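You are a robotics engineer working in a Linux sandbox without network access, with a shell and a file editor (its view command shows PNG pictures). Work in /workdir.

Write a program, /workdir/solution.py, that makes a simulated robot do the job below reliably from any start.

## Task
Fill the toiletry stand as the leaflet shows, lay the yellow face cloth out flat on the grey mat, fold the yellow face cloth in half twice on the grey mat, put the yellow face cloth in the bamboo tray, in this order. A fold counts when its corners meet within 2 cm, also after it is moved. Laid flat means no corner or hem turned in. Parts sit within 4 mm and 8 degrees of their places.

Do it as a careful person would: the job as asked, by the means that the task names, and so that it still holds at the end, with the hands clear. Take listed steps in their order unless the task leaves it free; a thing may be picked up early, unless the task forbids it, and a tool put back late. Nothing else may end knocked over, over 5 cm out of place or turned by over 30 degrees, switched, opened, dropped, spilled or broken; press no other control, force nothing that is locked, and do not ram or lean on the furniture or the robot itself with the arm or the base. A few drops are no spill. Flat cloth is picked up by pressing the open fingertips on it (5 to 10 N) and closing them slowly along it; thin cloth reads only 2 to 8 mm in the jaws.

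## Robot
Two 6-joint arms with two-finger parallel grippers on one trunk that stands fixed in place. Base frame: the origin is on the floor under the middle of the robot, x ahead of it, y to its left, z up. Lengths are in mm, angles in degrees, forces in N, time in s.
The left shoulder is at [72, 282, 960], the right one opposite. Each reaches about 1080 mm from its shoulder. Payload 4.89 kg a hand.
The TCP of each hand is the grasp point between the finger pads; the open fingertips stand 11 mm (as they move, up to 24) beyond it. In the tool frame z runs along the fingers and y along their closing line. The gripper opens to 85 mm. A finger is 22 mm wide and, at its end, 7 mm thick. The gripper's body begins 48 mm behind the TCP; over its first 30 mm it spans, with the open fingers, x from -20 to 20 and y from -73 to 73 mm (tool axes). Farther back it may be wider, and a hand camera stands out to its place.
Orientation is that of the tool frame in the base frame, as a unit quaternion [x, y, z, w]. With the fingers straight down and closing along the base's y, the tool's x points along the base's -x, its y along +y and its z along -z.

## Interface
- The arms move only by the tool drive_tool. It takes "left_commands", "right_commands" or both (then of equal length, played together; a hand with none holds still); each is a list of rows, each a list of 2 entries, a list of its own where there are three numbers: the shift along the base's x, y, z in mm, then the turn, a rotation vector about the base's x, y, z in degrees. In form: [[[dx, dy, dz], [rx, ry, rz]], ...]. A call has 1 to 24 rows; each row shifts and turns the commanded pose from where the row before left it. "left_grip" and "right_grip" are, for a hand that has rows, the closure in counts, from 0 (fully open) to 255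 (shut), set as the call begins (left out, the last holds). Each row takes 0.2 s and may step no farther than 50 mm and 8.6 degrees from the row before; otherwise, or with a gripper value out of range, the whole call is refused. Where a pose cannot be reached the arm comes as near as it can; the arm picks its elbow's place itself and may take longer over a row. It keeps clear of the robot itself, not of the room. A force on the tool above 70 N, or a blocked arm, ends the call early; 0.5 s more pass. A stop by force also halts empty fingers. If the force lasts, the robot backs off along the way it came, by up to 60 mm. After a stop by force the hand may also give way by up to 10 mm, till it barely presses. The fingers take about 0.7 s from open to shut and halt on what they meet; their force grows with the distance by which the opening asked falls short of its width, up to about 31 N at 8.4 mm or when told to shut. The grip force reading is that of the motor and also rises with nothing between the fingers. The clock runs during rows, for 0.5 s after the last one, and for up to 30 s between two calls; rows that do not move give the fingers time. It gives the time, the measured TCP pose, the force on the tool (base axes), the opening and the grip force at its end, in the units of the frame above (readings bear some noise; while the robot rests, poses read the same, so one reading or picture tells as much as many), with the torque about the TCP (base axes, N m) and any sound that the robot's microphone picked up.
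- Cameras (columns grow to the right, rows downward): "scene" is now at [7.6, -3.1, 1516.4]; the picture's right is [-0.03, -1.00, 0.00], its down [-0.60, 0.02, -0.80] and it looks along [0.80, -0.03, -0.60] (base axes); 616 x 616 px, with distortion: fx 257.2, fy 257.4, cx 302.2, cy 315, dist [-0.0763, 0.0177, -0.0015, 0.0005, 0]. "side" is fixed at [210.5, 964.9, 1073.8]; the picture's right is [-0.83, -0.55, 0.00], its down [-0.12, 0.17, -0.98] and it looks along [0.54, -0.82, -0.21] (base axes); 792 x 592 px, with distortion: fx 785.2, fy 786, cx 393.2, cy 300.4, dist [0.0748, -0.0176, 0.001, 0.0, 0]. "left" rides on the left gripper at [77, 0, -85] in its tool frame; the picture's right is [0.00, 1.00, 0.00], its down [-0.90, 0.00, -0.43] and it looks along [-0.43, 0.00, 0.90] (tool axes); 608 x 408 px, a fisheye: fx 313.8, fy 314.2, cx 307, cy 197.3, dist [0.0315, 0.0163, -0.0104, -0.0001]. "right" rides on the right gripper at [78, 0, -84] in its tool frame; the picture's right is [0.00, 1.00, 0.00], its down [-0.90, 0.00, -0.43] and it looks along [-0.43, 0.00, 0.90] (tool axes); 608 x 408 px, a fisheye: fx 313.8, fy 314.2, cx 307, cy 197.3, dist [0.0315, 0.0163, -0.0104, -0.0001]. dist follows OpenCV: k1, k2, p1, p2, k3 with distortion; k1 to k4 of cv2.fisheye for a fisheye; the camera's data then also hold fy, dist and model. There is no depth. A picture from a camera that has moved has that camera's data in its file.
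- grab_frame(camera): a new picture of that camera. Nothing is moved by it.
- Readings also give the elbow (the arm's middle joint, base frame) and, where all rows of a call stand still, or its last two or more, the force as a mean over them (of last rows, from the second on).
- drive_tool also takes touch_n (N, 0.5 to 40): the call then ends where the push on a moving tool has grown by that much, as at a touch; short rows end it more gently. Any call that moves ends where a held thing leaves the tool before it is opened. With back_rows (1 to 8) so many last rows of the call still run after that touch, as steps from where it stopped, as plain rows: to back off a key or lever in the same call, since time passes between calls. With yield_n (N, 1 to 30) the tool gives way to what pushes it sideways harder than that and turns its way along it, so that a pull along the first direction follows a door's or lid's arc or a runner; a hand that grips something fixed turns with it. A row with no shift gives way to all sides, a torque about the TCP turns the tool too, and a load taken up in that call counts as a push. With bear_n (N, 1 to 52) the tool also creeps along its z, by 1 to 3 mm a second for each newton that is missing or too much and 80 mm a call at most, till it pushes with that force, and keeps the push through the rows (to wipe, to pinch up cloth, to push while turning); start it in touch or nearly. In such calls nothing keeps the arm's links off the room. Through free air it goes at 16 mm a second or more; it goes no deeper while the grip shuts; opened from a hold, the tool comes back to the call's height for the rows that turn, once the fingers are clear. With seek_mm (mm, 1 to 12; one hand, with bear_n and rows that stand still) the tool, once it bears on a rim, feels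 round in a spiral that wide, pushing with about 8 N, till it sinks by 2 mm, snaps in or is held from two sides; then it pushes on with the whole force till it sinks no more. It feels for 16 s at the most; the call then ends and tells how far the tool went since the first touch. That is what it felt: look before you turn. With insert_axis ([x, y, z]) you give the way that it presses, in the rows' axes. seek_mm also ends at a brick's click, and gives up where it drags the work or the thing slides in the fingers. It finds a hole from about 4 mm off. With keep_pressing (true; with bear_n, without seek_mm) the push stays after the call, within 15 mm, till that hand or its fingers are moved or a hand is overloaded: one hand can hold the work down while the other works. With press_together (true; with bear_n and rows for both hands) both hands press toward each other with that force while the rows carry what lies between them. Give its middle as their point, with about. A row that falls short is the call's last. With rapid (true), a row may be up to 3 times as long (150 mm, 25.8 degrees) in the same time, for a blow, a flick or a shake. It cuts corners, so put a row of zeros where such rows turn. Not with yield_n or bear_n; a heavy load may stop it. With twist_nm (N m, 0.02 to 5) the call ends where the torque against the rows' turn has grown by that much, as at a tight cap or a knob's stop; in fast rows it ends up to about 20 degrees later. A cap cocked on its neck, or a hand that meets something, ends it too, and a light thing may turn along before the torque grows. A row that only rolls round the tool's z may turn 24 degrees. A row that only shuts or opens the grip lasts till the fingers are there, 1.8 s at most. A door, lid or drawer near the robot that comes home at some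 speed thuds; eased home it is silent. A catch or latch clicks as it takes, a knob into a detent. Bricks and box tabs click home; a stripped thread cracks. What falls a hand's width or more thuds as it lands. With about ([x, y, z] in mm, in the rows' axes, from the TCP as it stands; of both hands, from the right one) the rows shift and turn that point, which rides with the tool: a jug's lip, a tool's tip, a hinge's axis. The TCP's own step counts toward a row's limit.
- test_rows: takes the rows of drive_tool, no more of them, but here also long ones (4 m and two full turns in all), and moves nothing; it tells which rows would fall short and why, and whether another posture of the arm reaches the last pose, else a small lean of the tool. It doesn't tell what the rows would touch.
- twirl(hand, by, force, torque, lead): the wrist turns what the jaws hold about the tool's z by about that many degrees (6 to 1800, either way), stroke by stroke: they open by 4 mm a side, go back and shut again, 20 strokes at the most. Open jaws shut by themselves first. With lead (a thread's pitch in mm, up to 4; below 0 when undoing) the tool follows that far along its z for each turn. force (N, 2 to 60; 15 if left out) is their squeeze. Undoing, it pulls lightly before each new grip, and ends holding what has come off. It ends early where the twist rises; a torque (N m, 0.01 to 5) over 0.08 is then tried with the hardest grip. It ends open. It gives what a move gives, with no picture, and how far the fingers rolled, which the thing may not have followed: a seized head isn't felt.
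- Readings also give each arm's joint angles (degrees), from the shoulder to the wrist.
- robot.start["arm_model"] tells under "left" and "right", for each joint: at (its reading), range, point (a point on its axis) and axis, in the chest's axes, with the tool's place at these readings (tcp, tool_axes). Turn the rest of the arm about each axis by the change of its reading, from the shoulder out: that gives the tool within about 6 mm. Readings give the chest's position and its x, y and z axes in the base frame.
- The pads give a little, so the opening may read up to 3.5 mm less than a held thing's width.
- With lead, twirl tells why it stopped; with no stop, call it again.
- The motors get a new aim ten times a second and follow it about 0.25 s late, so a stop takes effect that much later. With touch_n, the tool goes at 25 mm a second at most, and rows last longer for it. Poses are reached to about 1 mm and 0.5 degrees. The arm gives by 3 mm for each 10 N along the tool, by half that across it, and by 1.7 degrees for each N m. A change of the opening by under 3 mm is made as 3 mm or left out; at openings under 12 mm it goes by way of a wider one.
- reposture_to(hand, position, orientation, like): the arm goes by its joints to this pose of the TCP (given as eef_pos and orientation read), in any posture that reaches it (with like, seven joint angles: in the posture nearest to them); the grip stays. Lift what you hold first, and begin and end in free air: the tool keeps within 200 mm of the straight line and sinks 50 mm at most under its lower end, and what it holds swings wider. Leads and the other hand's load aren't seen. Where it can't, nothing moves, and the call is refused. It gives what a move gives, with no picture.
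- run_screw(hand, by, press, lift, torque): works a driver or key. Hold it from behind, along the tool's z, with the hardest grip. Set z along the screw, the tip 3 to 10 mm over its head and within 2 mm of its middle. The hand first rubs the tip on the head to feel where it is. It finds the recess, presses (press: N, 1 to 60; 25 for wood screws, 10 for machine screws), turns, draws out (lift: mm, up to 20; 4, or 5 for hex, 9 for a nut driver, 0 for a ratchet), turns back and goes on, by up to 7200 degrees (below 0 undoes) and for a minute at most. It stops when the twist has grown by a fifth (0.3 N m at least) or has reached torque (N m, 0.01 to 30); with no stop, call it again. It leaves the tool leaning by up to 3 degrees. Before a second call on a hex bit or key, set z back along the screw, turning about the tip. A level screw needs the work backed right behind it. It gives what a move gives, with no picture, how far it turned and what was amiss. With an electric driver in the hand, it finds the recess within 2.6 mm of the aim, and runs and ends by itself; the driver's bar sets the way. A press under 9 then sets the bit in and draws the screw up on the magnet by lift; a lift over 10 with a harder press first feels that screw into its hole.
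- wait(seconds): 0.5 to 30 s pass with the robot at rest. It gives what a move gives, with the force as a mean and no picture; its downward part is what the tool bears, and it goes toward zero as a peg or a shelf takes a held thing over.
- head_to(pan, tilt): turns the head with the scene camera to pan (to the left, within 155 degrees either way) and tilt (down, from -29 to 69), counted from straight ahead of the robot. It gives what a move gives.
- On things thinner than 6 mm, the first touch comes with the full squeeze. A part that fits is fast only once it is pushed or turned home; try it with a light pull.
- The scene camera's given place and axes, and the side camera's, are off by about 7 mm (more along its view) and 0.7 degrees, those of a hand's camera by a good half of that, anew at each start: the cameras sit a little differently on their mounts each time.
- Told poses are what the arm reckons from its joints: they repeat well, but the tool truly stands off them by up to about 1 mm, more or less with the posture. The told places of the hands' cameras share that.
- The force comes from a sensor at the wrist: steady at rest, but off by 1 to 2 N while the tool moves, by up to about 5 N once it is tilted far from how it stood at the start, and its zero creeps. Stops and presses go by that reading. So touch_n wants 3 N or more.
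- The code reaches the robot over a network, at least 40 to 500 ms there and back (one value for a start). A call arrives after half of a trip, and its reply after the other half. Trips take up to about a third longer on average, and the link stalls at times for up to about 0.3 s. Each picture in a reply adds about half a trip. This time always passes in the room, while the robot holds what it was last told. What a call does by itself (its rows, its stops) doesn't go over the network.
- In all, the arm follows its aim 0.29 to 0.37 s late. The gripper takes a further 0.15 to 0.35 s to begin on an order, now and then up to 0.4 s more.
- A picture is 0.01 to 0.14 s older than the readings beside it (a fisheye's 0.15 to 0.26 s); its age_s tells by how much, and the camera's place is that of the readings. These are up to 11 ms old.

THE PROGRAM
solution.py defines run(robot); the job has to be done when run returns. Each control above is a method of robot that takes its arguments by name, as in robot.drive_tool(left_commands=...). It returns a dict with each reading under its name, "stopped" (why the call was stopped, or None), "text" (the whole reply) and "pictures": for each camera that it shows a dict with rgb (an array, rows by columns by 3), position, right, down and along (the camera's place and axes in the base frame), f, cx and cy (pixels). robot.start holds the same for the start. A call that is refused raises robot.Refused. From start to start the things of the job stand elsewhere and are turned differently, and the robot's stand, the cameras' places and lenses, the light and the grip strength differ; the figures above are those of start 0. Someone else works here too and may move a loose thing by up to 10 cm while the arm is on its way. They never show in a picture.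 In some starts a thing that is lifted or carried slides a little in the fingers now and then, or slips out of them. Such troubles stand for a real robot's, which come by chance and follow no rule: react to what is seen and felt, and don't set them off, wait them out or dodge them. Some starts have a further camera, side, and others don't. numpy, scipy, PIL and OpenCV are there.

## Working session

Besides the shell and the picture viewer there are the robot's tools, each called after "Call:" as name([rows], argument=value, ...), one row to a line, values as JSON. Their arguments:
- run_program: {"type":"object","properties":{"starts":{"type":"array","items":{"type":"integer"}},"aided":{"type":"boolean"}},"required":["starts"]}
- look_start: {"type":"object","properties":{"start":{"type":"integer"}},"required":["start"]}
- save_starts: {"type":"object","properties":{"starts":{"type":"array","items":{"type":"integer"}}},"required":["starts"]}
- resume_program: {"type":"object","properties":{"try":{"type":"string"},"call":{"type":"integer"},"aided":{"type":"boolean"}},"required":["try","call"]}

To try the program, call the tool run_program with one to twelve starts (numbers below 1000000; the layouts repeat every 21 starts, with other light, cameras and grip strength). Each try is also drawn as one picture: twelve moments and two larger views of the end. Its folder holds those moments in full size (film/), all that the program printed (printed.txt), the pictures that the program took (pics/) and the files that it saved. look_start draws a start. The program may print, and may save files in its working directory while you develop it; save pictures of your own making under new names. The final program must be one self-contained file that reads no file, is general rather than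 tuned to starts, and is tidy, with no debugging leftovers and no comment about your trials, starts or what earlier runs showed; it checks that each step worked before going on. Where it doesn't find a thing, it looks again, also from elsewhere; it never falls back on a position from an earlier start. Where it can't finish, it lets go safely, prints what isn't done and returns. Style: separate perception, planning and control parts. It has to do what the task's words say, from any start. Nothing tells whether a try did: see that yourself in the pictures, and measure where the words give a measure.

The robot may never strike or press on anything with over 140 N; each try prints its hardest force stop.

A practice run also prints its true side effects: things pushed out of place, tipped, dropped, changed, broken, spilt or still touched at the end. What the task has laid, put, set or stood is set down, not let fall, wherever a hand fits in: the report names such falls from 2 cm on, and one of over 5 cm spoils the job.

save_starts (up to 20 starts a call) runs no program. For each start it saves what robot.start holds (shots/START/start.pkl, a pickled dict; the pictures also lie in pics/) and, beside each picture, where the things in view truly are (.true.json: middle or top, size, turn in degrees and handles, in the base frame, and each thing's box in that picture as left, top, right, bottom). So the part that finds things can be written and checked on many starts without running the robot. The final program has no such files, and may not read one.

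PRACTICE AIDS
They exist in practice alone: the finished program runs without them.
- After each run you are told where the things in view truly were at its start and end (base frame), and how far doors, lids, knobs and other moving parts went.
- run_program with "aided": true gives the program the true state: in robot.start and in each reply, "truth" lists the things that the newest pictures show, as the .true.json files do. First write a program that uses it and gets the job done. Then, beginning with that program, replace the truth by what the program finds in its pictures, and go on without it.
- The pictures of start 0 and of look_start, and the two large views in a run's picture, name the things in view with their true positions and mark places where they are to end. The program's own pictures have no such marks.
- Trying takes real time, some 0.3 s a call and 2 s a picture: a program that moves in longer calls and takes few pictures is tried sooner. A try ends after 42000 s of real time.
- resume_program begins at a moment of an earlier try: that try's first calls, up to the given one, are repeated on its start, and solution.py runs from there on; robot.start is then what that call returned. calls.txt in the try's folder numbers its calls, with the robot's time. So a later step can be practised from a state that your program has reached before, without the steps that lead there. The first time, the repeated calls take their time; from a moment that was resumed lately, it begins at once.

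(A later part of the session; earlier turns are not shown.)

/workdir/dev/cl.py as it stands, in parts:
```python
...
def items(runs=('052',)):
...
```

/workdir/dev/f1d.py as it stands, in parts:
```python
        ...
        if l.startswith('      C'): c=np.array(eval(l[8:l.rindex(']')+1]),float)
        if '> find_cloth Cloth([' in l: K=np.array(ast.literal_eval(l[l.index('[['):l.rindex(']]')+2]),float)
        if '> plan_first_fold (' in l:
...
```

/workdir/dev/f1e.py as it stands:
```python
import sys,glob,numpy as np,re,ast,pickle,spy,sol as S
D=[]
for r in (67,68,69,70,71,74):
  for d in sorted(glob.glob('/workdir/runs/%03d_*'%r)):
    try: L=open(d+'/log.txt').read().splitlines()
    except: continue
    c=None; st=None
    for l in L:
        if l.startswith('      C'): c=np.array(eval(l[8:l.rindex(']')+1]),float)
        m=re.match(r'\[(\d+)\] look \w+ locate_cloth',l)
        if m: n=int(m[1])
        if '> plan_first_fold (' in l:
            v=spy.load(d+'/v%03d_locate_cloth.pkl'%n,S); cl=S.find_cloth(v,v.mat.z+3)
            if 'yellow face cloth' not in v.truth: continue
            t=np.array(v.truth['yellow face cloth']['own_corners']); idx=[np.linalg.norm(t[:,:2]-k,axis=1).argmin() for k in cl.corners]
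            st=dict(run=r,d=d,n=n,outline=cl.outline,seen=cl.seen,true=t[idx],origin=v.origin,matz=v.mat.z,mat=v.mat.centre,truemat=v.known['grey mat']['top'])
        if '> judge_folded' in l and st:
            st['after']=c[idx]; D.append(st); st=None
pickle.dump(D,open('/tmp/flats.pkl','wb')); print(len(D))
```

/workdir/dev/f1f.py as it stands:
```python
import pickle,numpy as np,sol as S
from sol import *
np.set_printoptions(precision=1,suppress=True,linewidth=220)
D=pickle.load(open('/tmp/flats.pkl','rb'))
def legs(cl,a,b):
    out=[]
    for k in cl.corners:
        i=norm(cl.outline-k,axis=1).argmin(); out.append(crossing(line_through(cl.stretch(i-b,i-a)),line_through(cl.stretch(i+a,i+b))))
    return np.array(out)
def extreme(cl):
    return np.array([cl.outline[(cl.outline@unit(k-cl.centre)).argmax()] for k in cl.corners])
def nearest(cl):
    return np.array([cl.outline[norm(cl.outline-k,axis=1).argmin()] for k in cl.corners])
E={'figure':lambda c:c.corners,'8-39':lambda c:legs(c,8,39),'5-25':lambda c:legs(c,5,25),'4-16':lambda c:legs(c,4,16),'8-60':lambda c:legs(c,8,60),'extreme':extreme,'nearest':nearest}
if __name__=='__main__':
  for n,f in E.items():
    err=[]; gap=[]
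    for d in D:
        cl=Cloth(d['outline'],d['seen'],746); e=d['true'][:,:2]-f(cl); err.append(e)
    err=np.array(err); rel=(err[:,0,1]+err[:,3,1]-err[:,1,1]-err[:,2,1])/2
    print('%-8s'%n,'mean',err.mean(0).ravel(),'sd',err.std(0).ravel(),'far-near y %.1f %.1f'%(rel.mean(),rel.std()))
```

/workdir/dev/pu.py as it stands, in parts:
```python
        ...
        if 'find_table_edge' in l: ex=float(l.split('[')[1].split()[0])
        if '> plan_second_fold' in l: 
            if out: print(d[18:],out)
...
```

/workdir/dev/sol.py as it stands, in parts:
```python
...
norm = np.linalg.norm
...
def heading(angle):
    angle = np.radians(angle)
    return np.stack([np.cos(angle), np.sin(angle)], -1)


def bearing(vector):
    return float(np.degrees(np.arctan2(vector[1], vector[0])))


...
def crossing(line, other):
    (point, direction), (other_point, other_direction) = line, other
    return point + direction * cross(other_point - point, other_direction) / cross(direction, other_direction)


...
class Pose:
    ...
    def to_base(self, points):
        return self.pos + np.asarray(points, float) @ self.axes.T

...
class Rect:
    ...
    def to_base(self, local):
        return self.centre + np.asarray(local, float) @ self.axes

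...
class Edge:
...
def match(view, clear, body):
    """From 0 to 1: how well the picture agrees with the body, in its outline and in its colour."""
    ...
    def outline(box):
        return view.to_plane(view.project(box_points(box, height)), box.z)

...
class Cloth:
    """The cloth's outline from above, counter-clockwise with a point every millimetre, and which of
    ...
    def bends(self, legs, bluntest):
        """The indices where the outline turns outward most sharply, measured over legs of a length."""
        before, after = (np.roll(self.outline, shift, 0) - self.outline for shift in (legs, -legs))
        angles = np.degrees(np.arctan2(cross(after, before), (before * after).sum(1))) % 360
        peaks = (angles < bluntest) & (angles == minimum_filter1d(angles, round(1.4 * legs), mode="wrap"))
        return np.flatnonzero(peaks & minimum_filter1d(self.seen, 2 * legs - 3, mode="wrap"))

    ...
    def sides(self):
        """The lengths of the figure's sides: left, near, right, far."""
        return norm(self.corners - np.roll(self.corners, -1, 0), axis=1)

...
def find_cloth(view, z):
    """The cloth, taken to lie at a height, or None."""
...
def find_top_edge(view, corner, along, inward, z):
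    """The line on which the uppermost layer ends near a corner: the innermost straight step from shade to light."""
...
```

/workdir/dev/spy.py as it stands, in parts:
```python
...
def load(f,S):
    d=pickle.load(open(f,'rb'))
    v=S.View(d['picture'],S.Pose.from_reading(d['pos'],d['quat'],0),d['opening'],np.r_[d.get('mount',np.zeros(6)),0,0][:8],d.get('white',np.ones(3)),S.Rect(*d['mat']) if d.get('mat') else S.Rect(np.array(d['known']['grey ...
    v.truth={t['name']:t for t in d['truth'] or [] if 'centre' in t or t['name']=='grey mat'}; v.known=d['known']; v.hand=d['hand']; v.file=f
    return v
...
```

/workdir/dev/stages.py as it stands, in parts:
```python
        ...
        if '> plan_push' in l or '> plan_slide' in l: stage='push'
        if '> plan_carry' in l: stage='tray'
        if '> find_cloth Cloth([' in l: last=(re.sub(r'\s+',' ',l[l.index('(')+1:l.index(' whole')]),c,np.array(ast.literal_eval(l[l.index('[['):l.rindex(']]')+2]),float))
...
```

```bash
cd /workdir/dev; python3 stages.py 75 | cut -c1-200 | grep -v "^  flat" | head -120; cat gaps.py
```

```text
075_start51
  half T [147.4 285.4] b2.6 w6.1 [[28,-4,6],[7,4,6]]
  half T [140.5 291.6] b7.4 w5.4 [[-4,-9,13],[5,-6,10]]
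  fold2 T [144.8 141.9] b5.1 w4.3 [[4,-6,4],[1,-10,10],[0,3,26]] xy13
  push  T [144.4 143.3] b5.7 w6.9 [[3,-7,5],[-2,-10,9],[-8,5,32]] xy16
  tray  T [150.7 145.3] b8.1 w12.6 [[3,-11,5],[-4,-11,10],[-8,8,26]] xy22
  half T [140.3 290.5] b6.1 w5.9 [[-5,-7,6],[2,-4,11]]
  fold2 T [142. 145.1] b5.3 w3.6 [[1,-4,5],[0,-11,11],[-3,2,17]] xy13
  push  T [139.9 146.7] b6.3 w5.5 [[1,-5,7],[-1,-12,10],[-6,2,20]] xy14
  tray  T [148.5 145.4] b5.8 w6.3 [[4,-5,4],[1,-9,9],[-3,8,17]] xy17
  half T [159. 286.] b3.3 w6.5 [[-43,6,1],[26,-1,4]]
  half T [143.8 289.1] b5.8 w6.5 [[2,-11,12],[21,-8,4]]
  half T [143.2 288.2] b4.3 w6.3 [[17,-7,16],[11,9,6]]
  fold2 T [148.5 139.6] b9.1 w6.4 [[10,9,6],[16,-2,8],[2,8,11]] xy18
  push  T [144.9 142.7] b5.9 w6.8 [[8,8,10],[12,-3,13],[-5,10,15]] xy21
  tray  T [153.5 142.5] b7.0 w5.9 [[11,10,6],[13,1,10],[-5,21,6]] xy26
  half T [142. 289.4] b7.3 w6.3 [[-10,-12,16],[3,-9,10]]
  fold2 T [138.9 145.9] b3.7 w2.4 [[2,-9,5],[-3,-13,10],[5,-2,23]] xy13
  push  T [142.8 145.1] b2.8 w4.9 [[0,-8,6],[-5,-13,9],[-1,-1,25]] xy14
  tray  T [144.9 146.3] b6.1 w4.9 [[4,-10,4],[3,-13,10],[5,1,22]] xy14
075_start59
  half T [145. 293.6] b8.2 w9.0 [[-10,-16,12],[2,-10,7]]
  half T [141.7 289.6] b4.9 w6.2 [[-5,-7,4],[2,-3,9]]
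  fold2 T [142.8 147.8] b4.3 w4.4 [[4,-4,6],[-1,-8,14],[2,2,19]] xy10
  push  T [141.2 145.3] b3.0 w4.4 [[-2,-8,16],[-8,-13,25],[-5,-3,32]] xy16
  tray  T [148.2 148.5] b6.0 w8.5 [[3,-12,5],[-1,-14,12],[1,-1,18]] xy14
075_start63
  half T [144.9 291.2] b7.3 w5.7 [[17,-8,7],[12,-5,5]]
  fold2 T [149. 143.4] b8.5 w6.1 [[12,-4,6],[16,-5,13],[-3,4,15]] xy21
  push  T [146.6 140.5] b6.6 w7.0 [[10,-5,7],[13,-9,18],[-6,1,20]] xy22
  tray  T [150.6 146.6] b10.3 w7.9 [[12,-3,5],[15,-5,10],[-8,8,10]] xy26
075_start65
  half T [140.6 289.9] b4.0 w7.2 [[-6,-14,10],[3,-11,10]]
  fold2 T [141.4 141.9] b4.0 w4.8 [[2,-11,6],[-3,-10,10],[3,-5,23]] xy11
  push  T [140.7 143.6] b3.2 w4.5 [[1,-12,5],[-4,-10,8],[-1,-6,30]] xy12
  tray  T [144.6 145.5] b5.3 w6.6 [[5,-17,6],[0,-14,10],[2,-8,22]] xy18
075_start67
  half T [142.4 291.4] b6.3 w8.5 [[-10,-14,11],[5,-12,7]]
  fold2 T [142. 147.1] b4.9 w3.3 [[4,-12,5],[0,-12,10],[9,-6,22]] xy13
  push  T [140.4 147.1] b3.5 w3.4 [[2,-15,14],[-3,-15,19],[2,-8,33]] xy15
  tray  T [146.4 150.1] b6.0 w5.8 [[4,-19,5],[-1,-17,10],[5,-8,25]] xy19
075_start68
  half T [140.5 288.4] b5.4 w8.5 [[-4,-12,10],[4,-7,8]]
  fold2 T [141.5 145.7] b4.2 w2.7 [[3,-7,5],[-2,-8,10],[3,-3,19]] xy8
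  push  T [130.4 138.4] b4.3 w8.4 [[3,-7,4],[-11,-4,5],[-13,4,17]] xy20
  push  T [129.1 141.8] b4.3 w9.1 [[4,-8,4],[-13,-3,5],[-16,6,17]] xy25
  push  T [126.5 139.1] b4.9 w9.9 [[4,-8,4],[-14,-2,6],[-17,7,17]] xy26
  push  T [126.7 135.5] b5.3 w10.2 [[4,-7,5],[-15,-2,6],[-18,7,16]] xy26
  push  F [128.4 127. ] b5.2 w24.1 [[5,-8,4],[-14,-3,6],[-17,7,16]] xy26
  half T [140.2 286.9] b4.5 w6.0 [[-5,-8,4],[2,-5,11]]
  fold2 T [139.8 145.5] b4.0 w3.2 [[1,-4,7],[-2,-9,15],[-1,2,20]] xy11
  push  T [139.1 143. ] b3.3 w6.7 [[0,-6,7],[-4,-10,12],[-5,0,27]] xy11
  tray  T [144.5 146.2] b5.6 w7.5 [[1,-10,6],[-3,-11,14],[-6,4,18]] xy16
075_start69
  half T [141. 290.9] b3.3 w8.1 [[-5,-14,12],[1,-11,7]]
  half T [148.4 291.8] b10.6 w8.4 [[-15,-13,13],[-13,-3,0]]
  half T [142.2 290.7] b4.0 w5.9 [[3,-9,18],[-2,0,5]]
  fold2 T [147.7 141.9] b7.0 w4.9 [[-2,0,5],[5,-5,11],[1,6,20]] xy12
  push  T [140.7 140. ] b6.2 w4.7 [[-3,-1,6],[3,-4,13],[-3,7,24]] xy13
  push  T [140.2 141.2] b6.4 w5.1 [[-3,-1,5],[3,-6,13],[-4,6,25]] xy13
  tray  T [155.6 142.7] b6.9 w6.2 [[-2,-4,5],[4,-7,11],[-3,5,20]] xy14
075_start70
  half T [144.3 291.4] b5.2 w8.5 [[-6,-13,13],[2,-9,7]]
  half T [143.5 290.8] b5.4 w6.9 [[-1,-5,6],[16,-3,5]]
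  fold2 T [146.8 141.6] b6.7 w4.7 [[16,-3,6],[6,-4,10],[1,7,17]] xy18
  push  T [141.9 140.7] b5.9 w4.8 [[14,-3,7],[4,-4,10],[-1,7,18]] xy18
  tray  T [154.3 142.1] b7.9 w6.1 [[14,-3,9],[3,-2,10],[-1,10,13]] xy19
075_start71
  half T [143.1 289.7] b5.6 w7.0 [[-6,-10,12],[0,-5,8]]
  fold2 T [140. 148.] b4.7 w3.3 [[0,-5,6],[-3,-9,11],[1,4,26]] xy13
  push  T [142.8 145.9] b5.6 w3.7 [[-1,-6,7],[-5,-10,11],[-4,3,28]] xy13
  tray  T [144. 149.2] b6.8 w6.4 [[4,-4,5],[1,-10,10],[5,7,30]] xy17
  half T [141.8 290.6] b4.8 w5.2 [[-5,-6,7],[1,0,8]]
  fold2 T [141.9 145.4] b4.7 w4.7 [[0,-1,6],[-1,-8,11],[1,4,21]] xy12
  push  T [139.3 144.8] b5.1 w6.2 [[-1,-1,6],[-2,-8,9],[-3,3,25]] xy11
  tray  T [148. 142.1] b6.0 w7.4 [[2,-3,5],[0,-6,11],[0,8,20]] xy14
075_start73
  half T [142.2 288.7] b3.9 w7.8 [[-5,-8,11],[2,-6,8]]
  fold2 T [141.9 148.4] b5.7 w3.9 [[2,-6,5],[0,-10,11],[4,2,24]] xy12
  push  T [142.4 147. ] b5.1 w3.2 [[-2,-8,11],[-4,-12,17],[-3,-1,33]] xy12
  tray  T [146.3 150.8] b8.8 w6.4 [[4,-8,3],[4,-12,9],[6,1,20]] xy13
075_start76
  half T [142.4 292. ] b6.1 w7.8 [[-5,-13,13],[4,-8,8]]
  fold2 T [141.4 148.8] b5.4 w3.8 [[3,-9,5],[-1,-10,10],[4,0,25]] xy11
  push  T [141.3 146.7] b4.2 w3.2 [[0,-11,13],[-4,-12,17],[-2,-4,35]] xy13
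  tray  T [148.9 151.6] b7.8 w7.0 [[5,-14,5],[1,-13,11],[5,-1,25]] xy15
half 23 mean [[-3.6, -9.3, 10.1], [5.0, -4.9, 7.1]] sd [[12.8, 4.6, 4.2], [7.8, 4.9, 2.5]]
fold2 16 mean [[3.8, -4.8, 5.5], [1.8, -8.3, 10.9], [1.8, 1.7, 20.5]] sd [[4.7, 4.9, 0.7], [6.0, 2.9, 1.7], [2.8, 4.0, 4.0]]
push 21 mean [[2.2, -6.0, 7.3], [-3.6, -7.8, 11.5], [-6.5, 2.5, 24.0]] sd [[4.2, 4.7, 3.4], [7.5, 4.2, 5.2], [5.9, 4.9, 6.5]]
tray 15 mean [[4.9, -7.6, 5.2], [2.5, -9.5, 10.5], [-0.3, 4.2, 19.5]] sd [[4.0, 7.0, 1.3], [5.0, 4.9, 1.2], [4.7, 7.1, 6.1]]
"""gaps.py run.. : the sequence of judgements, with seen / true gaps"""
import sys,glob,re,ast,numpy as np
for r in sys.argv[1:]:
  for d in sorted(glob.glob('/workdir/runs/%03d_*'%int(r))):
    out=[]; c=None; pos=None; hand=None
    for l in open(d+'/log.txt'):
        if l.startswith('      C'): c=np.array(ast.literal_eval(l[8:l.rindex(']')+1]))
        m=re.search(r'look (\w+) gap_at',l)
        if m: hand=m[1]
        if '> find_corner_gap' in l:
            s=float(l.split()[2]); t='?'
            if c is not None:
                q=c[:,:2]
                if np.ptp(q,axis=0).max()>150: q=q[np.argsort(q[:,1])][2:] if hand=='left' else q[np.argsort(q[:,1])][:2]
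                t='%.0f'%np.linalg.norm(q[:,None]-q,axis=2).max()
            out.append(f'{s:.0f}/{t}')
        for k,v in (('plan_unfurling','u'),('plan_corner_pair Pinch','p'),('plan_first_fold','F1'),('plan_second_fold','F2'),('look right pick_folded','push'),('plan_carry','CARRY'),('judge_folded False','x'),('judge_unmoved False','MOVED'),('plan_middle','m')):
            if k in l: out.append(v)
    print(d[18:],' '.join(out))
```

```bash
cd /workdir/dev; cat build.py spy.py | head -150; wc -l f1e.py f1f.py f1g.py tops.py cs*.py; cat tops.py; du -sh /workdir/runs; df -h /workdir | tail -1; for r in 060 061 062 063 064 065 066 067 068 069 070 071 072 073 074 075; do echo $r $(ls -d /workdir/runs/${r}_* 2>/dev/null | wc -l) $(ls /workdir/runs/${r}_*/*gap_at.pkl 2>/dev/null | wc -l); done
```

```text
"""build.py [final | tail.py] : concatenate the sources into solution.py"""
import sys,glob
src=''.join(open(f).read() for f in sorted(glob.glob('/workdir/dev/src/*.py')))
open('/workdir/dev/sol.py','w').write(src)
arg=sys.argv[1] if len(sys.argv)>1 else None
if arg=='lib': sys.exit()
if arg!='final':
    if arg: src+='\n\n'+open(arg).read()
    src+="\n\nimport sys; sys.path.insert(0, '/workdir/dev')\nimport spy\nrun = spy.wrap(run, globals())\n"
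open('/workdir/solution.py','w').write(src)
"""Development only: logs calls, saves views with the truth."""
import sys,pickle,time,functools,traceback,os
import numpy as np
np.set_printoptions(precision=1,suppress=True,linewidth=200)
CUR=None
def where(skip=('_drive','drive_tool','grab_frame','move','go','look','set_opening','bear','traced','align','call','travel','view_from','move_held')):
    f=sys._getframe(2)
    while f and (f.f_code.co_name in skip or f.f_code.co_name.startswith('<')): f=f.f_back
    return f.f_code.co_name if f else '?'
class Spy:
    def __init__(s,robot,G):
        s.r=robot; s.G=G; s.start=robot.start; s.Refused=robot.Refused; s.n=0; s.state=robot.start; s.truth={}; s.note(robot.start); s.arms=None
    def note(s,o):
        for t in o.get('truth') or []:
            if 'centre' in t or t['name']=='grey mat':
                old=s.truth.get(t['name']); s.truth[t['name']]=t
                if old and 'centre' in t and 'cloth' not in t['name'] and (np.linalg.norm(np.array(old['centre'])-t['centre'])>2.5 or abs(old.get('tilt',0)-t.get('tilt',0))>2):
                    print('      T',t['name'],t['centre'],'tilt',t.get('tilt'))
                if 'cloth' in t['name'] and (not old or np.abs(np.array(old['own_corners'])-t['own_corners']).max()>1.5):
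                    print('      C',np.array(t['own_corners']).astype(int).tolist(),t['lies_open'],int(t['top_z']))
    def call(s,name,kw):
        t=time.time(); o=getattr(s.r,name)(**kw); s.n+=1; s.state=o
        txt=f"[{s.n}] {where()} t={o['t']:.0f}"
        for h in ('left','right'):
            if h+'_commands' in kw or kw.get('hand')==h:
                P=s.G['Pose'].from_reading(o[h+'_eef_pos'],o[h+'_orientation'],0)
                txt+=f" {h[0].upper()}{P.pos} y{P.yaw:.0f} l{P.lean.round().astype(int)} F{np.array(o[h+'_ft_force']).round().astype(int)} w{o[h+'_grip_width']} g{o[h+'_gripper_force']:.0f}"
        txt+=''.join(f' {k}={v}' for k,v in kw.items() if 'commands' not in k and 'grip' not in k)
        if o.get('stopped'): txt+=' STOP '+o['stopped'].replace('stopped in ','').replace('the force on the tool changed by as much as was asked','touch').split(';')[0][:90]
        if o.get('sound'): txt+=' SOUND '+str(o['sound'])[:60]
        if 'seek_mm' in kw or os.environ.get('FULL'): txt+=' TEXT '+o['text'][:300].replace('\n',' | ')
        print(txt); s.note(o); return o
    def drive_tool(s,**kw): return s.call('drive_tool',kw)
    def wait(s,**kw): return s.call('wait',kw)
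    def reposture_to(s,**kw): return s.call('reposture_to',kw)
    def test_rows(s,**kw): s.n+=1; return s.r.test_rows(**kw)
    def grab_frame(s,camera):
        o=s.r.grab_frame(camera=camera); s.n+=1; w=where(); s.note(o)
        if camera in('left','right'):
            d=dict(picture=o['pictures'][camera],hand=camera,pos=s.state[camera+'_eef_pos'],quat=s.state[camera+'_orientation'],opening=s.state[camera+'_grip_width'],truth=o.get('truth'),known=dict(s.truth))
            if s.arms: d.update(mount=s.arms.mount[camera],white=s.arms.white[camera],mat=s.arms.mat and (s.arms.mat.centre,s.arms.mat.yaw,s.arms.mat.size,s.arms.mat.z))
            pickle.dump(d,open(f'v{s.n:03d}_{w}.pkl','wb'))
        print(f'[{s.n}] look {camera} {w}')
        return o
def short(v):
    if isinstance(v,np.ndarray): return str(v) if v.size<13 else f'<{v.shape}>'
    if isinstance(v,(float,np.floating)): return f'{v:.2f}'
    if isinstance(v,(list,tuple)): return '('+', '.join(short(x) for x in v[:8])+')'
    if isinstance(v,dict): return '{'+', '.join(f'{short(k)}:{short(x)}' for k,x in v.items())+'}'
    n=type(v).__name__
    if n=='Pose': return f'Pose({v.pos} y{v.yaw:.0f} l{v.lean.round()})'
    if n=='Part': return v.name
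    if n=='Tip': return f'Tip({v.pos} a{v.angle:.0f} f{v.flaw:.1f})'
    if n=='Cloth': return f'Cloth({v.size} b{v.bluntness:.1f} w{v.waviness:.1f} whole={v.is_whole} {v.corners.round().astype(int).tolist()})' if v.bluntness<30 else f'Cloth(at {v.centre} whole={v.is_whole})'
    if hasattr(v,'__dataclass_fields__'): return n+'('+', '.join(short(getattr(v,k)) for k in v.__dataclass_fields__)+')'
    return str(v)
def wrap(run,G):
    def wrapped(robot):
        global CUR
        out=sys.stdout; sys.stdout=open('log.txt','w',buffering=1)
        CUR=s=Spy(robot,G)
        init=G['Arms'].__init__
        def init2(a,*x,**k): init(a,*x,**k); s.arms=a
        G['Arms'].__init__=init2
        def trace(f,name):
            @functools.wraps(f)
            def traced(*a,**k):
                t=time.process_time(); r=f(*a,**k); dt=time.process_time()-t
                print(f'   > {name} {short(r)[:330]}'+(f' ({dt:.1f}s)' if dt>.5 else '')); return r
            return traced
        for name,f in list(G.items()):
            if callable(f) and name.startswith(('find_','plan_','calibrate','fit_stand','judge_')) and name not in('find_part','plan_tip_pinch','plan_transfer','plan_first_tip'): G[name]=trace(f,name)
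        try: run(s)
        except BaseException: traceback.print_exc(file=sys.stdout); print('CRASH',file=out)
        print('END'); sys.stdout=out
    return wrapped
def load(f,S):
    d=pickle.load(open(f,'rb'))
    v=S.View(d['picture'],S.Pose.from_reading(d['pos'],d['quat'],0),d['opening'],np.r_[d.get('mount',np.zeros(6)),0,0][:8],d.get('white',np.ones(3)),S.Rect(*d['mat']) if d.get('mat') else S.Rect(np.array(d['known']['grey mat']['top'][:2]),0.,np.array([348.,358.]),743.) if 'grey mat' in d['known'] else None)
    v.truth={t['name']:t for t in d['truth'] or [] if 'centre' in t or t['name']=='grey mat'}; v.known=d['known']; v.hand=d['hand']; v.file=f
    return v
def variant():
    import fcntl
    with open('/workdir/dev/queue.txt','r+') as f:
        fcntl.flock(f,fcntl.LOCK_EX); L=f.read().splitlines(); f.seek(0); f.truncate(); f.write('\n'.join(L[1:]))
    v=eval('dict('+L[0]+')'); print('VARIANT',v); return v
def resumed(G,robot,run):
    """a ClothJob with the calibration of an earlier run"""
    import glob
    D=[pickle.load(open(f,'rb')) for f in sorted(glob.glob(f'/workdir/runs/{run}/v*.pkl'))[13:]]
    arms=G['Arms'](robot)
    for d in D: arms.mount[d['hand']]=d['mount']; arms.white[d['hand']]=d['white']
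    K=D[-1]['known']; Rect=G['Rect']; p=G['Workplace'].__new__(G['Workplace']); p.arms=arms; p.table_z=740.
    p.mat=Rect(np.array(K['grey mat']['top'][:2]),0.,np.array([348.,358.]),743.)
    arms.mat=p.mat; p.edge=G['Edge'](p.mat.centre-[205,0],np.array([1.,0]))
    t=K['toiletry stand']; st=Rect(np.array(t['centre'][:2]),t['yaw']+90,G['STAND_SIZE'],762.)
    j=G['ClothJob'](p,[G['seated'](q,st) for q in G['LEAFLET_ORDER']],st)
    t=K['bamboo tray']; j.tray=Rect(np.array(t['centre'][:2]),t['yaw']+90,G['TRAY_SIZE'],766.)
    return j
   19 f1e.py
   21 f1f.py
   20 f1g.py
   12 tops.py
   36 cs.py
   33 cs2.py
   35 cs3.py
  176 total
import sys,glob,pickle; sys.path.insert(0,'/workdir/dev')
from lib0 import *
from mont import mont
cols=int(sys.argv[1]); sc=float(sys.argv[2]); ims=[]
for pat in sys.argv[3:]:
  for f in sorted(glob.glob(pat)):
    p,T=pickle.load(open(f,'rb'))
    m=[t for t in T or [] if t['name']=='grey mat']
    im=topview(p,m[0]['top'] if m else (785,0),truth=T,half=230)
    cv2.putText(im,f.split('_start')[1][:-4],(70,20),0,.55,(0,0,255),2)
    ims.append(im)
mont(ims,cols,sc)
13G	/workdir/runs
/dev/vda        252G   14G   68G  18% /
060 1 0
061 1 0
062 1 0
063 1 0
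064 1 0
065 1 0
066 1 0
067 1 0
068 1 0
069 1 0
070 12 74
071 12 65
072 1 0
073 12 0
074 12 94
075 12 69
```

```bash
cd /workdir/dev; python3 build.py lib; cat > h1.py <<'EOF'
"""h1.py runs : for each first fold, what the close looks show and the truth; then what came of it"""
import sys,glob,re,ast,pickle,numpy as np
import sol as S, spy
np.set_printoptions(precision=0,suppress=True,linewidth=220)
def ends_of(v,layers):
    p=v.hand_pose; corner=p.to_base(S.CAMERA_PLACE)[:2]; inward=S.heading(p.yaw); z=p.to_base(S.CAMERA_PLACE)[2]
    z=743+5*(layers-.4)
    cloth=S.find_cloth(v,z); sides=S.heading(S.bearing(inward)+np.array([-45,45]))
    top=S.crossing(S.find_top_edge(v,corner,*sides,z),S.find_top_edge(v,corner,*sides[::-1],z))
    near=np.flatnonzero(S.norm(cloth.outline-corner,axis=1)<50); om=near[(cloth.outline[near]@inward).argmin()]
    return np.vstack([top,cloth.outline[om],cloth.outline[np.intersect1d(cloth.bends(5,140),near)]]),cloth,corner
R=[]
for r in sys.argv[1:]:
  for d in sorted(glob.glob('/workdir/runs/%03d_*'%int(r))):
    c=None; cur=None; stage=None
    for l in open(d+'/log.txt'):
        if l.startswith('      C'): c=np.array(ast.literal_eval(l[8:l.rindex(']')+1]),float)
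        if '> plan_first_fold (' in l: cur=dict(d=d[14:],later=[]); R.append(cur); stage=1
        if '> plan_second_fold' in l: stage=2
        if '> plan_carry' in l: stage=3
        if '> find_cloth Cloth([' in l: size=np.array(l[l.index('([')+2:l.index(']')].split(),float); K=np.array(ast.literal_eval(l[l.index('[['):l.rindex(']]')+2]),float)
        if '> judge_folded' in l and cur is not None and stage==1 and 'size' not in cur: cur['size']=size; cur['K']=K
        m=re.match(r'\[(\d+)\] look (\w+) gap_at',l)
        if m and cur is not None:
            v=spy.load(f'{d}/v{int(m[1]):03d}_gap_at.pkl',S); q=c[:,:2]
            if stage==1 and np.ptp(q,axis=0).max()>150:
                e,cl,corner=ends_of(v,2); P=c[np.argsort(S.norm(q-corner,axis=1))[:2]]; P=P[np.argsort(P[:,2])]
                cur[m[2]]=dict(e=e,true=P)
            elif stage>1 and np.ptp(q,axis=0).max()<150:
                cur['later'].append([stage,S.norm(q[:,None]-q,axis=2).max(),None,size])
        if '> find_corner_gap' in l and cur and cur['later'] and cur['later'][-1][2] is None: cur['later'][-1][2]=float(l.split()[2])
pickle.dump(R,open('/tmp/h1.pkl','wb'))
for c in R:
    if 'left' not in c: continue
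    s=f"{c['d']:13s} {c['size']}"
    for h in ('left','right'):
        if h in c:
            e=c[h]['e']; t=c[h]['true']; g=S.norm(e[:,None]-e,axis=2).max()
            s+=f" | {h[0]} true {(t[1]-t[0])[:2]} seen {g:4.1f} dx {(e[0,0]-e[1:,0]).max():5.1f} o {e[0]-e[1]}"
    print(s,' '.join(f'{st}:{se:.0f}/{t:.0f}' for st,t,se,_ in c['later']))
EOF
python3 h1.py 70 71 74 75 | sed 's/\[ */[/g; s/\.\( \|\]\)/\1/g; s/  */ /g'
```

```text
070_start57 [144 294] | l true [-11 -18] seen 23.9 dx -2.8 o [-14 -20] 
070_start57 [140 288] | l true [-2 -9] seen 13.4 dx -2.0 o [-7 -5] | r true [5 -4] seen 8.2 dx 2.0 o [-2 -4] 2:13/13
070_start57 [144 291] | l true [-4 -13] seen 15.0 dx -5.5 o [-5 -14] | r true [21 -11] seen 22.8 dx 17.9 o [18 -14] 
070_start57 [143 291] | l true [-10 -9] seen 15.7 dx -4.6 o [-5 1] | r true [6 -4] seen 4.7 dx -2.4 o [-2 -4] 2:13/14 3:22/21
070_start57 [141 291] | l true [-1 -14] seen 12.5 dx -6.5 o [-6 -11] | r true [2 -5] seen 5.5 dx -1.5 o [-2 -5] 2:11/13 3:14/13
070_start60 [142 290] | l true [-7 -12] seen 16.1 dx -2.7 o [-11 -12] | r true [6 -10] seen 12.9 dx 4.5 o [-2 -2] 2:10/12 3:12/15
070_start61 [144 293] | l true [-11 -17] seen 21.4 dx -1.7 o [-13 -17] 
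070_start61 [143 290] | l true [-2 -17] seen 17.2 dx -3.3 o [-3 -17] | r true [15 -14] seen 21.4 dx 15.5 o [-0 -1] 
070_start61 [142 290] | l true [-5 -10] seen 13.2 dx -1.9 o [-7 -8] | r true [5 -8] seen 11.9 dx 1.8 o [-4 -3] 2:10/12
070_start61 [146 295] | l true [-13 -13] seen 18.4 dx -2.2 o [-15 -11] | r true [8 -8] seen 11.2 dx 4.6 o [-3 -2] 2:10/20 3:5/13
070_start62 [143 290] | l true [-10 -15] seen 18.2 dx -2.5 o [-12 -13] | r true [6 -11] seen 13.8 dx 2.4 o [-4 -2] 2:8/13 3:17/14
070_start64 [142 289] | l true [-8 8] seen 12.9 dx 8.1 o [8 -10] | r true [9 -7] seen 13.8 dx 7.3 o [7 -11] 2:14/16 3:21/19
070_start64 [139 289] | l true [-5 -11] seen 14.8 dx -2.8 o [-8 -10] | r true [2 -9] seen 4.9 dx -3.7 o [-4 -3] 2:7/13 3:12/11
070_start66 [143 293] | l true [-7 -16] seen 18.5 dx -1.4 o [-10 -12] | r true [7 -12] seen 14.7 dx 3.1 o [-3 -3] 2:8/14 3:11/17
070_start72 [145 291] | l true [-12 -12] seen 17.2 dx -2.8 o [-3 3] | r true [4 -6] seen 10.5 dx 1.0 o [-4 -3] 2:12/13 3:15/14
070_start75 [141 290] | l true [-6 -9] seen 11.4 dx -2.5 o [-9 -6] | r true [7 -7] seen 10.3 dx 4.1 o [-3 -1] 2:10/11 3:14/13
070_start77 [146 291] | l true [-11 -9] seen 15.8 dx -2.7 o [-3 3] | r true [1 -8] seen 4.5 dx -2.7 o [-3 -4] 2:14/13 3:17/16
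070_start78 [141 293] | l true [-9 -18] seen 21.9 dx -1.6 o [-11 -19] 
070_start78 [141 285] | l true [-12 -13] seen 17.5 dx 4.8 o [-7 -7] | r true [1 0] seen 2.5 dx -1.5 o [-2 2] 2:17/18 3:18/18
070_start79 [144 293] | l true [-11 -14] seen 20.4 dx -1.9 o [-13 -15] 
070_start79 [141 290] | l true [-5 -8] seen 10.9 dx -3.0 o [-8 -7] | r true [6 -4] seen 6.7 dx 3.0 o [3 -6] 2:12/13 3:14/15
070_start80 [141 295] | l true [-5 -18] seen 20.8 dx -2.1 o [-8 -18] | r true [10 -13] seen 15.7 dx 5.9 o [-4 -2] 2:13/16 3:19/17
070_start80 [145 295] | l true [-13 -13] seen 20.3 dx -3.1 o [-3 1] | r true [8 -8] seen 11.7 dx 5.2 o [5 -10] 2:11/16 3:11/12
071_start84 [141 290] | l true [-6 -7] seen 8.9 dx -4.8 o [-5 -6] | r true [3 -2] seen 7.3 dx 1.4 o [0 -6] 2:12/10 3:17/17
071_start86 [141 288] | l true [0 -4] seen 4.9 dx -4.0 o [-4 -1] | r true [0 -2] seen 3.1 dx -1.6 o [-2 -3] 2:12/13
071_start86 [140 291] | l true [-1 -5] seen 5.2 dx -2.9 o [-3 -4] | r true [6 -2] seen 5.9 dx 3.0 o [2 -4] 2:12/12 3:10/16
071_start88 [140 291] | l true [-5 -12] seen 14.1 dx -0.5 o [-6 -9] | r true [5 -8] seen 11.1 dx 1.6 o [-5 -1] 2:6/10 3:11/18
071_start89 [141 292] | l true [-5 -15] seen 17.6 dx -1.4 o [-7 -14] | r true [7 -10] seen 12.8 dx 3.4 o [-4 -1] 2:5/12 3:12/45
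071_start90 [144 286] | l true [-18 -2] seen 19.4 dx 18.4 o [18 6] | r true [4 7] seen 3.4 dx 3.4 o [3 1] 2:28/26
071_start90 [142 290] | l true [-10 -13] seen 16.4 dx -2.4 o [-11 -12] | r true [6 -10] seen 3.6 dx -3.0 o [-3 -2] 2:7/11 3:16/15
071_start91 [142 290] | l true [-8 -9] seen 12.1 dx -2.1 o [-2 4] | r true [4 -6] seen 6.8 dx -5.9 o [-6 -2] 2:11/12 3:14/13
071_start92 [142 292] | l true [-5 -15] seen 15.5 dx -2.8 o [-7 -14] | r true [6 -10] seen 11.8 dx 3.1 o [-3 -2] 2:12/12 3:21/20
071_start92 [141 286] | l true [-1 -2] seen 4.8 dx -4.4 o [-4 2] | r true [1 -3] seen 3.2 dx -3.0 o [-3 -1] 2:13/16 3:20/21
071_start92 [140 287] | l true [-1 -9] seen 5.9 dx -3.7 o [-4 -5] | r true [4 -7] seen 4.2 dx -4.2 o [-4 -0] 2:13/12 3:16/16
071_start94 [143 292] | l true [-9 -15] seen 18.7 dx -3.4 o [-12 -14] | r true [5 -12] seen 4.9 dx -3.4 o [-3 -3] 2:18/15
071_start94 [140 290] | l true [-4 -6] seen 9.6 dx -2.6 o [-8 -3] | r true [6 -2] seen 8.1 dx 3.0 o [2 -7] 2:10/11 3:15/17
071_start95 [145 290] | l true [-4 -14] seen 17.2 dx -8.6 o [-9 -15] | r true [-8 -5] seen 5.1 dx -1.3 o [-1 -5] 2:11/10 3:14/13
071_start97 [142 292] | l true [-8 -15] seen 17.5 dx -1.7 o [-10 -14] | r true [4 -12] seen 4.2 dx -3.9 o [-4 -2] 2:9/13 3:13/17
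071_start98 [141 290] | l true [-9 -11] seen 14.7 dx -1.6 o [-9 -10] | r true [5 -8] seen 3.9 dx -3.5 o [-3 -2] 2:11/13 3:15/16
071_start99 [141 292] | l true [-8 -11] seen 15.8 dx -1.4 o [-11 -11] | r true [1 -6] seen 4.2 dx -1.6 o [-2 -4] 2:13/12 3:15/14
074_start14 [142 289] | l true [-10 -8] seen 14.3 dx -3.8 o [-4 6] | r true [3 -4] seen 4.0 dx -3.6 o [-4 -2] 2:12/14 3:17/16
074_start16 [140 289] | l true [2 -2] seen 1.6 dx 0.2 o [0 2] | r true [5 2] seen 2.1 dx 1.4 o [1 -1] 2:19/21
074_start16 [139 286] | l true [-2 -5] seen 5.8 dx -4.6 o [-5 -1] | r true [1 -4] seen 2.4 dx -1.9 o [-2 -1] 2:15/13 3:16/14
074_start18 [141 291] | l true [0 -12] seen 10.7 dx -4.6 o [-5 -10] | r true [8 -7] seen 11.1 dx 5.6 o [6 -8] 2:15/15 3:18/17
074_start18 [141 290] | l true [-1 -11] seen 9.0 dx -1.8 o [-2 -9] | r true [1 -9] seen 3.8 dx -3.0 o [-3 -2] 2:14/17 3:21/17
074_start18 [141 291] | l true [0 -12] seen 10.5 dx -2.1 o [-2 -10] | r true [4 -11] seen 4.3 dx -4.1 o [-4 -1] 2:12/19 3:16/18
074_start19 [142 290] | l true [-1 -9] seen 7.3 dx -3.7 o [-4 -6] | r true [5 -5] seen 4.7 dx -3.4 o [-3 -2] 2:12/12 3:11/15
074_start24 [140 291] | l true [1 -14] seen 11.5 dx -2.3 o [-2 -10] | r true [6 -6] seen 9.6 dx 2.6 o [-3 -1] 2:2/9 3:22/17
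074_start24 [143 287] | l true [17 -2] seen 15.4 dx 15.0 o [15 4] | r true [0 2] seen 3.6 dx -3.2 o [-3 2] 2:29/27
074_start24 [140 288] | l true [3 -4] seen 3.5 dx -1.8 o [-2 3] | r true [1 -3] seen 3.4 dx -3.1 o [-3 -2] 2:10/15 3:17/15
074_start32 [140 288] | l true [-2 -4] seen 3.7 dx -2.5 o [-3 3] | r true [8 -2] seen 6.8 dx 5.2 o [5 -4] 2:13/14 3:21/18
074_start32 [140 290] | l true [0 -9] seen 10.2 dx -2.5 o [-2 -10] | r true [13 -6] seen 13.8 dx 9.4 o [9 -10] 2:11/12 3:14/15
074_start33 [135 290] | l true [-8 -15] seen 17.7 dx 0.5 o [-9 -12] | r true [5 -9] seen 12.0 dx 2.7 o [-3 -1] 2:14/14 3:16/15
074_start34 [141 280] | l true [60 -5] seen 28.7 dx 28.7 o [29 -0] 
074_start34 [140 288] | l true [-1 -1] seen 1.6 dx -1.2 o [-1 -1] | r true [0 -2] seen 3.4 dx -0.6 o [-1 -3] 2:16/17 3:22/20
074_start34 [141 290] | l true [-1 -5] seen 4.5 dx -2.3 o [-2 -3] | r true [3 -3] seen 5.4 dx 0.7 o [1 -5] 2:17/14 3:27/22
074_start34 [142 289] | l true [-2 -8] seen 6.7 dx -5.2 o [-5 -4] | r true [6 -5] seen 7.1 dx 3.4 o [3 -6] 2:10/11
074_start34 [141 289] | l true [4 -4] seen 3.2 dx -0.0 o [-0 3] | r true [4 -2] seen 4.9 dx 2.6 o [3 -4] 2:4/13 3:15/21
074_start37 [144 292] | l true [10 -8] seen 8.1 dx 6.5 o [7 -5] | r true [17 -4] seen 15.3 dx 14.2 o [14 -6] 2:20/23
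074_start37 [139 287] | l true [4 -10] seen 2.8 dx -1.0 o [-1 3] | r true [0 25] seen 25.5 dx -2.0 o [-3 25] 
074_start37 [141 291] | l true [-5 -8] seen 11.0 dx -1.3 o [-7 -7] | r true [4 -4] seen 4.2 dx -2.7 o [-3 -3] 2:10/12 3:15/13
074_start39 [140 290] | l true [0 -7] seen 5.8 dx -1.4 o [-1 -6] | r true [5 -2] seen 10.4 dx 5.4 o [5 -8] 2:13/12 3:10/15
074_start40 [141 288] | l true [-5 -9] seen 10.9 dx -2.3 o [-8 -6] | r true [3 -6] seen 2.5 dx -2.0 o [-2 -1] 2:10/12 3:16/15
074_start50 [140 289] | l true [-3 -6] seen 7.3 dx -6.0 o [-6 -2] | r true [3 -2] seen 4.5 dx -3.6 o [-4 -2] 2:13/14
074_start50 [142 293] | l true [-4 -12] seen 12.6 dx -4.6 o [-5 -12] | r true [10 -10] seen 15.8 dx 6.7 o [-2 -4] 2:12/13 3:20/18
074_start50 [143 290] | l true [-5 -8] seen 11.5 dx -1.8 o [-9 -6] | r true [5 -5] seen 3.6 dx -1.8 o [-2 -3] 2:10/12 3:17/20
075_start51 [147 285] | l true [28 -4] seen 29.2 dx 29.2 o [29 2] 
075_start51 [140 292] | l true [-4 -9] seen 11.1 dx -7.2 o [-7 -8] | r true [5 -6] seen 10.8 dx 1.5 o [-3 -5] 2:12/13 3:22/22
075_start51 [140 290] | l true [-5 -7] seen 10.6 dx -2.9 o [-7 -6] | r true [2 -4] seen 3.7 dx -2.2 o [-2 -3] 2:15/13 3:19/17
075_start51 [159 286] | l true [-43 6] seen 3.2 dx 0.2 o [-0 3] | r true [26 -1] seen 24.9 dx 24.7 o [25 -3] 
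075_start51 [144 289] | l true [2 -11] seen 6.4 dx -0.1 o [-0 -6] | r true [21 -8] seen 22.6 dx 19.0 o [19 -10] 
075_start51 [143 288] | l true [17 -7] seen 17.8 dx 16.5 o [16 -7] | r true [11 9] seen 11.8 dx 9.2 o [9 7] 2:10/18 3:26/26
075_start51 [142 289] | l true [-10 -12] seen 17.3 dx -2.8 o [-14 -10] | r true [3 -9] seen 5.8 dx -4.2 o [-4 -4] 2:13/13 3:15/14
075_start59 [142 290] | l true [-5 -7] seen 9.4 dx -1.7 o [-7 -2] | r true [2 -3] seen 2.7 dx -2.6 o [-3 -1] 2:11/10 3:13/14
075_start63 [145 291] | l true [17 -8] seen 18.1 dx 16.8 o [17 -7] | r true [12 -5] seen 13.4 dx 8.7 o [9 -10] 2:16/21 3:15/26
075_start65 [141 290] | l true [-6 -14] seen 16.6 dx -2.1 o [-9 -12] | r true [3 -11] seen 4.2 dx -3.9 o [-4 -1] 2:7/11 3:11/18
075_start67 [142 291] | l true [-10 -14] seen 17.6 dx -1.5 o [-11 -14] | r true [5 -12] seen 14.9 dx 1.8 o [-4 -1] 2:11/13 3:11/19
075_start68 [140 288] | l true [-4 -12] seen 14.5 dx -0.5 o [-5 -13] | r true [4 -7] seen 6.0 dx -4.4 o [-4 -4] 2:4/8
075_start68 [140 287] | l true [-5 -8] seen 9.8 dx -1.9 o [-7 -2] | r true [2 -5] seen 6.2 dx -5.7 o [-6 -2] 2:8/11 3:15/16
075_start69 [148 292] | l true [-15 -13] seen 20.5 dx -1.6 o [-17 -12] 
075_start69 [142 291] | l true [3 -9] seen 5.9 dx -0.7 o [-1 -6] | r true [-2 0] seen 5.5 dx -1.9 o [-3 -4] 2:7/12 3:12/14
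075_start70 [144 291] | l true [-1 -5] seen 8.5 dx -5.2 o [-5 -5] | r true [16 -3] seen 15.0 dx 13.6 o [14 -6] 2:5/18 3:13/19
075_start71 [143 290] | l true [-6 -10] seen 13.6 dx -2.0 o [-9 -6] | r true [0 -5] seen 3.8 dx -3.1 o [-3 -2] 2:14/13 3:21/17
075_start71 [142 291] | l true [-5 -6] seen 10.6 dx -3.3 o [-3 2] | r true [1 0] seen 3.3 dx -2.1 o [-3 -2] 2:14/12 3:16/14
075_start73 [142 289] | l true [-5 -8] seen 11.2 dx -3.2 o [-9 -4] | r true [2 -6] seen 3.6 dx -2.5 o [-2 -2] 2:12/12 3:14/13
075_start76 [142 292] | l true [-5 -13] seen 15.5 dx -2.1 o [-9 -12] | r true [4 -8] seen 5.7 dx -3.8 o [-4 -4] 2:10/11 3:14/15
```

```bash
cd /workdir/dev; python3 - <<'EOF'
import pickle,glob
f=sorted(glob.glob('/workdir/runs/075_start73/v*.pkl'))
for g in (f[-1],f[-8]):
    d=pickle.load(open(g,'rb'))
    print(g)
    for t in d['truth']:
        if 'cloth' in t['name'] or 'soap' in t['name']: print(t)
print({k:v for k,v in d['known'].items() if 'soap' in k or 'mug' in k})
EOF
cat tail_drop.py tail_z.py | head -80
```

```text
/workdir/runs/075_start73/v299_gap_at.pkl
{'name': 'footed soap dish', 'centre': [718.0, 297.0, 762.0], 'size': [58.0, 58.0, 33.0], 'yaw': 6.0, 'tilt': 0, 'foot_top_z': [746.0, 779.0]}
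{'name': 'round guest soap', 'centre': [719.0, 298.0, 782.0], 'size': [45.0, 45.0, 21.0], 'yaw': -145.0, 'tilt': 0, 'foot_top_z': [772.0, 793.0]}
{'name': 'yellow face cloth', 'centre': [712.0, -248.0, 758.0], 'corners': [[642.0, -318.0, 760.0], [783.0, -314.0, 772.0], [790.0, -181.0, 757.0], [651.0, -169.0, 760.0]], 'top_z': 780.0, 'own_corners': [[644.0, -305.0, 771.0], [642.0, -318.0, 760.0], [642.0, -314.0, 754.0], [638.0, -306.0, 751.0]], 'lies_open': 0.27}
/workdir/runs/075_start73/v260_pinch.pkl
{'name': 'footed soap dish', 'centre': [718.0, 297.0, 762.0], 'size': [58.0, 58.0, 33.0], 'yaw': 6.0, 'tilt': 0, 'foot_top_z': [746.0, 779.0]}
{'name': 'round guest soap', 'centre': [719.0, 298.0, 782.0], 'size': [45.0, 45.0, 21.0], 'yaw': -145.0, 'tilt': 0, 'foot_top_z': [772.0, 793.0]}
{'name': 'yellow face cloth', 'centre': [725.0, 49.0, 749.0], 'corners': [[660.0, 193.0, 746.0], [662.0, -100.0, 754.0], [803.0, -89.0, 750.0], [793.0, 193.0, 762.0]], 'top_z': 764.0, 'own_corners': [[660.0, 193.0, 746.0], [655.0, 185.0, 757.0], [662.0, -100.0, 754.0], [660.0, -94.0, 746.0]], 'lies_open': 0.53}
{'footed soap dish': {'name': 'footed soap dish', 'centre': [718.0, 297.0, 762.0], 'size': [58.0, 58.0, 33.0], 'yaw': 6.0, 'tilt': 0, 'foot_top_z': [746.0, 779.0]}, 'tooth mug': {'name': 'tooth mug', 'centre': [955.0, 305.0, 783.0], 'size': [51.0, 51.0, 75.0], 'yaw': -73.0, 'tilt': 0, 'foot_top_z': [746.0, 821.0]}, 'round guest soap': {'name': 'round guest soap', 'centre': [719.0, 298.0, 782.0], 'size': [45.0, 45.0, 21.0], 'yaw': -145.0, 'tilt': 0, 'foot_top_z': [772.0, 793.0]}}
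_carry=StandJob.carry; DONE=set()
def carry(self,transfer):
    part=self.held.part; rng=np.random.default_rng(int(abs(self.held.foot[0]*100)))
    if part in DONE or rng.random()<0.45: DONE.add(part); return _carry(self,transfer)
    DONE.add(part); goal=seated(part,self.stand); h=carry_height(self.held,goal,self.others(part),self.stand)
    self.move_held(at_height(self.held.foot,h),transfer.grasp.yaw,step=22)
    s=rng.uniform(0,1); p=self.arms.pose('left'); to=placing_pose(p,self.held,at_height(goal.foot,h),transfer.place_yaw); a=p.toward(to,s*.7); b=p.toward(to,s*.7+.3)
    a.lean=a.lean+rng.normal(0,7,2); a=Pose(a.pos,a.yaw,a.lean)
    self.arms.go('left',a,step=22); self.arms.go('left',Pose(b.pos,b.yaw,a.lean),step=norm(b.pos-a.pos)/3.9,opening=2*part.radius+10,settle=4); self.held=None
    print('DROPPED',part.name); return False
StandJob.carry=carry
def run(robot):
    StandJob(Workplace(Arms(robot))).run(); print('Done')
P=dict(run='052_start48',steps='scp',slide='push',plean=0,gap=6,inset=16,dy=60,press=4,rise=0,pat=6,patd=25,patopen=0,pats=3,over=38,ls=60)
ORDER=None
def truth(): return np.array(spy.CUR.truth['yellow face cloth']['own_corners'])
def report(tag,cloth=None,inward=None):
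    global ORDER
    c=truth()
    if ORDER is None: ORDER=np.argsort(c[:,2])
    c=c[ORDER]
    if cloth is not None:
        i=norm(cloth.corners-c[:,:2].mean(0),axis=1).argmin(); q=np.roll(cloth.corners,-i,0)
        inward=unit(unit(q[1]-q[0])+unit(q[2]-q[3])+unit(q[3]-q[0])+unit(q[2]-q[1]))
    A=heading(bearing(inward)+np.array([-45,45])); d=c-c[0]; d[:,:2]=d[:,:2]@A.T; D=c[:,None]-c[None]
    print('R %-9s xy %2.0f 3d %2.0f'%(tag,norm(D[...,:2],axis=2).max(),norm(D,axis=2).max()),d[1:].round().astype(int).tolist(),c[0].astype(int).tolist(),'b%.0f'%bearing(inward),'top',int(spy.CUR.truth['yellow face cloth']['top_z']),spy.short(cloth)[6:33] if cloth else '')
    return inward
def run(robot):
    P.update(spy.variant())
    j=spy.resumed(globals(),robot,P['run']); a=j.arms; m=j.mat; S=P['steps']; around=j.around; edge=around.edge
    cloth=j.locate_cloth(4); inward=report('start',cloth); q=cloth.corners_from(-m.axes.sum(0)); middle=q.mean(0)
    turn=wrap(bearing(edge.inward)-bearing(middle-q[0]))
    if P['slide']=='push':
        way=plan_push(q,around); L=P['plean']; new=[]
        for p in way:
            tips=p.to_base([0,0,11]); n=Pose(tips,p.yaw,L*heading(p.yaw)); n=n.moved(tips-n.to_base([0,0,11])).up(11*np.sin(np.radians(L))).moved(at_height((P['gap']-6)*heading(p.yaw),0)); new.append(n)
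        j.push(new); end=way[-1].pos[:2]-90*heading(way[-1].yaw)
    else:
        along=unit(q[2]-q[3]); c=(q[2]+q[3])/2-P['inset']*left_of(along); yaw=bearing(along)+90
        end=middle+(edge.overhang(middle)+norm(middle-q[0])-P['over'])*edge.inward+P['dy']*left_of(edge.inward)
        j.stand_aside(['left']); start=Pose(at_height(c,m.z+11+4),yaw)
        a.travel({'right':start.up(42)},j.safe_height,85); a.go('right',start,step=4,touch_n=P['press']); z=a.pose('right').pos[2]+P['rise']
        way=[Pose(at_height(middle+s*(end-middle)+norm(c-middle)*heading(bearing(c-middle)+s*turn),z),yaw+s*turn) for s in (0,.25,.5,.75,1)]
        a.go('right',*way,step=7,settle=1); print('R F',a.force('right'),z); a.go('right',a.pose('right').up(60),step=20)
    cloth=find_cloth(j.view_from('right',Pose(at_height(end-[0,0],m.z+231))),m.z+10); report('slid',cloth)
    q=cloth.corners_from(-edge.inward); print('R overhang %.0f'%edge.overhang(q[0]))
    grip=plan_edge_grip(q,around)
    if 'c' not in S or grip is None: return
    inward=unit(q[2]-q[0]); ok=j.grip_at_edge(grip); report('grip %.1f'%a.opening('right'),inward=inward)
    if not ok: return
    tray=j.tray; lifting,laying=plan_carry(grip,tray,m)
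    j.lead(lifting,20); j.lead(laying,16)
    a.set_opening(['right'],36); p=a.pose('right'); back=p.moved(-50*p.axes[:,2]); a.go('right',back,back.up(80),step=12)
    look=lambda:find_cloth(j.view_from("right",Pose(at_height(tray.centre-[50,0],tray.z+185))),tray.z-5)
    cloth=look(); inward=report('tray',cloth)
    if 'p' in S:
        a.state=robot.wait(seconds=20); cloth=look(); report('waited',cloth)
        for d in P['patd'] if isinstance(P['patd'],tuple) else [P['patd']]:
            q=cloth.corners_from(-inward); pose=Pose(at_height(q[0]+d*inward,tray.z-20+5+tip_length(P['patopen'])),bearing(inward))
            a.travel({'right':pose.up(45)},j.safe_height,P['patopen']); a.go('right',pose,step=4,touch_n=P['pat']); a.bear(['right'],P['pat'],rows=5*P['pats']); report('pressed',inward=inward)
            a.go('right',a.pose('right').up(40),step=10); cloth=look(); report('pat%d'%d,cloth)
```

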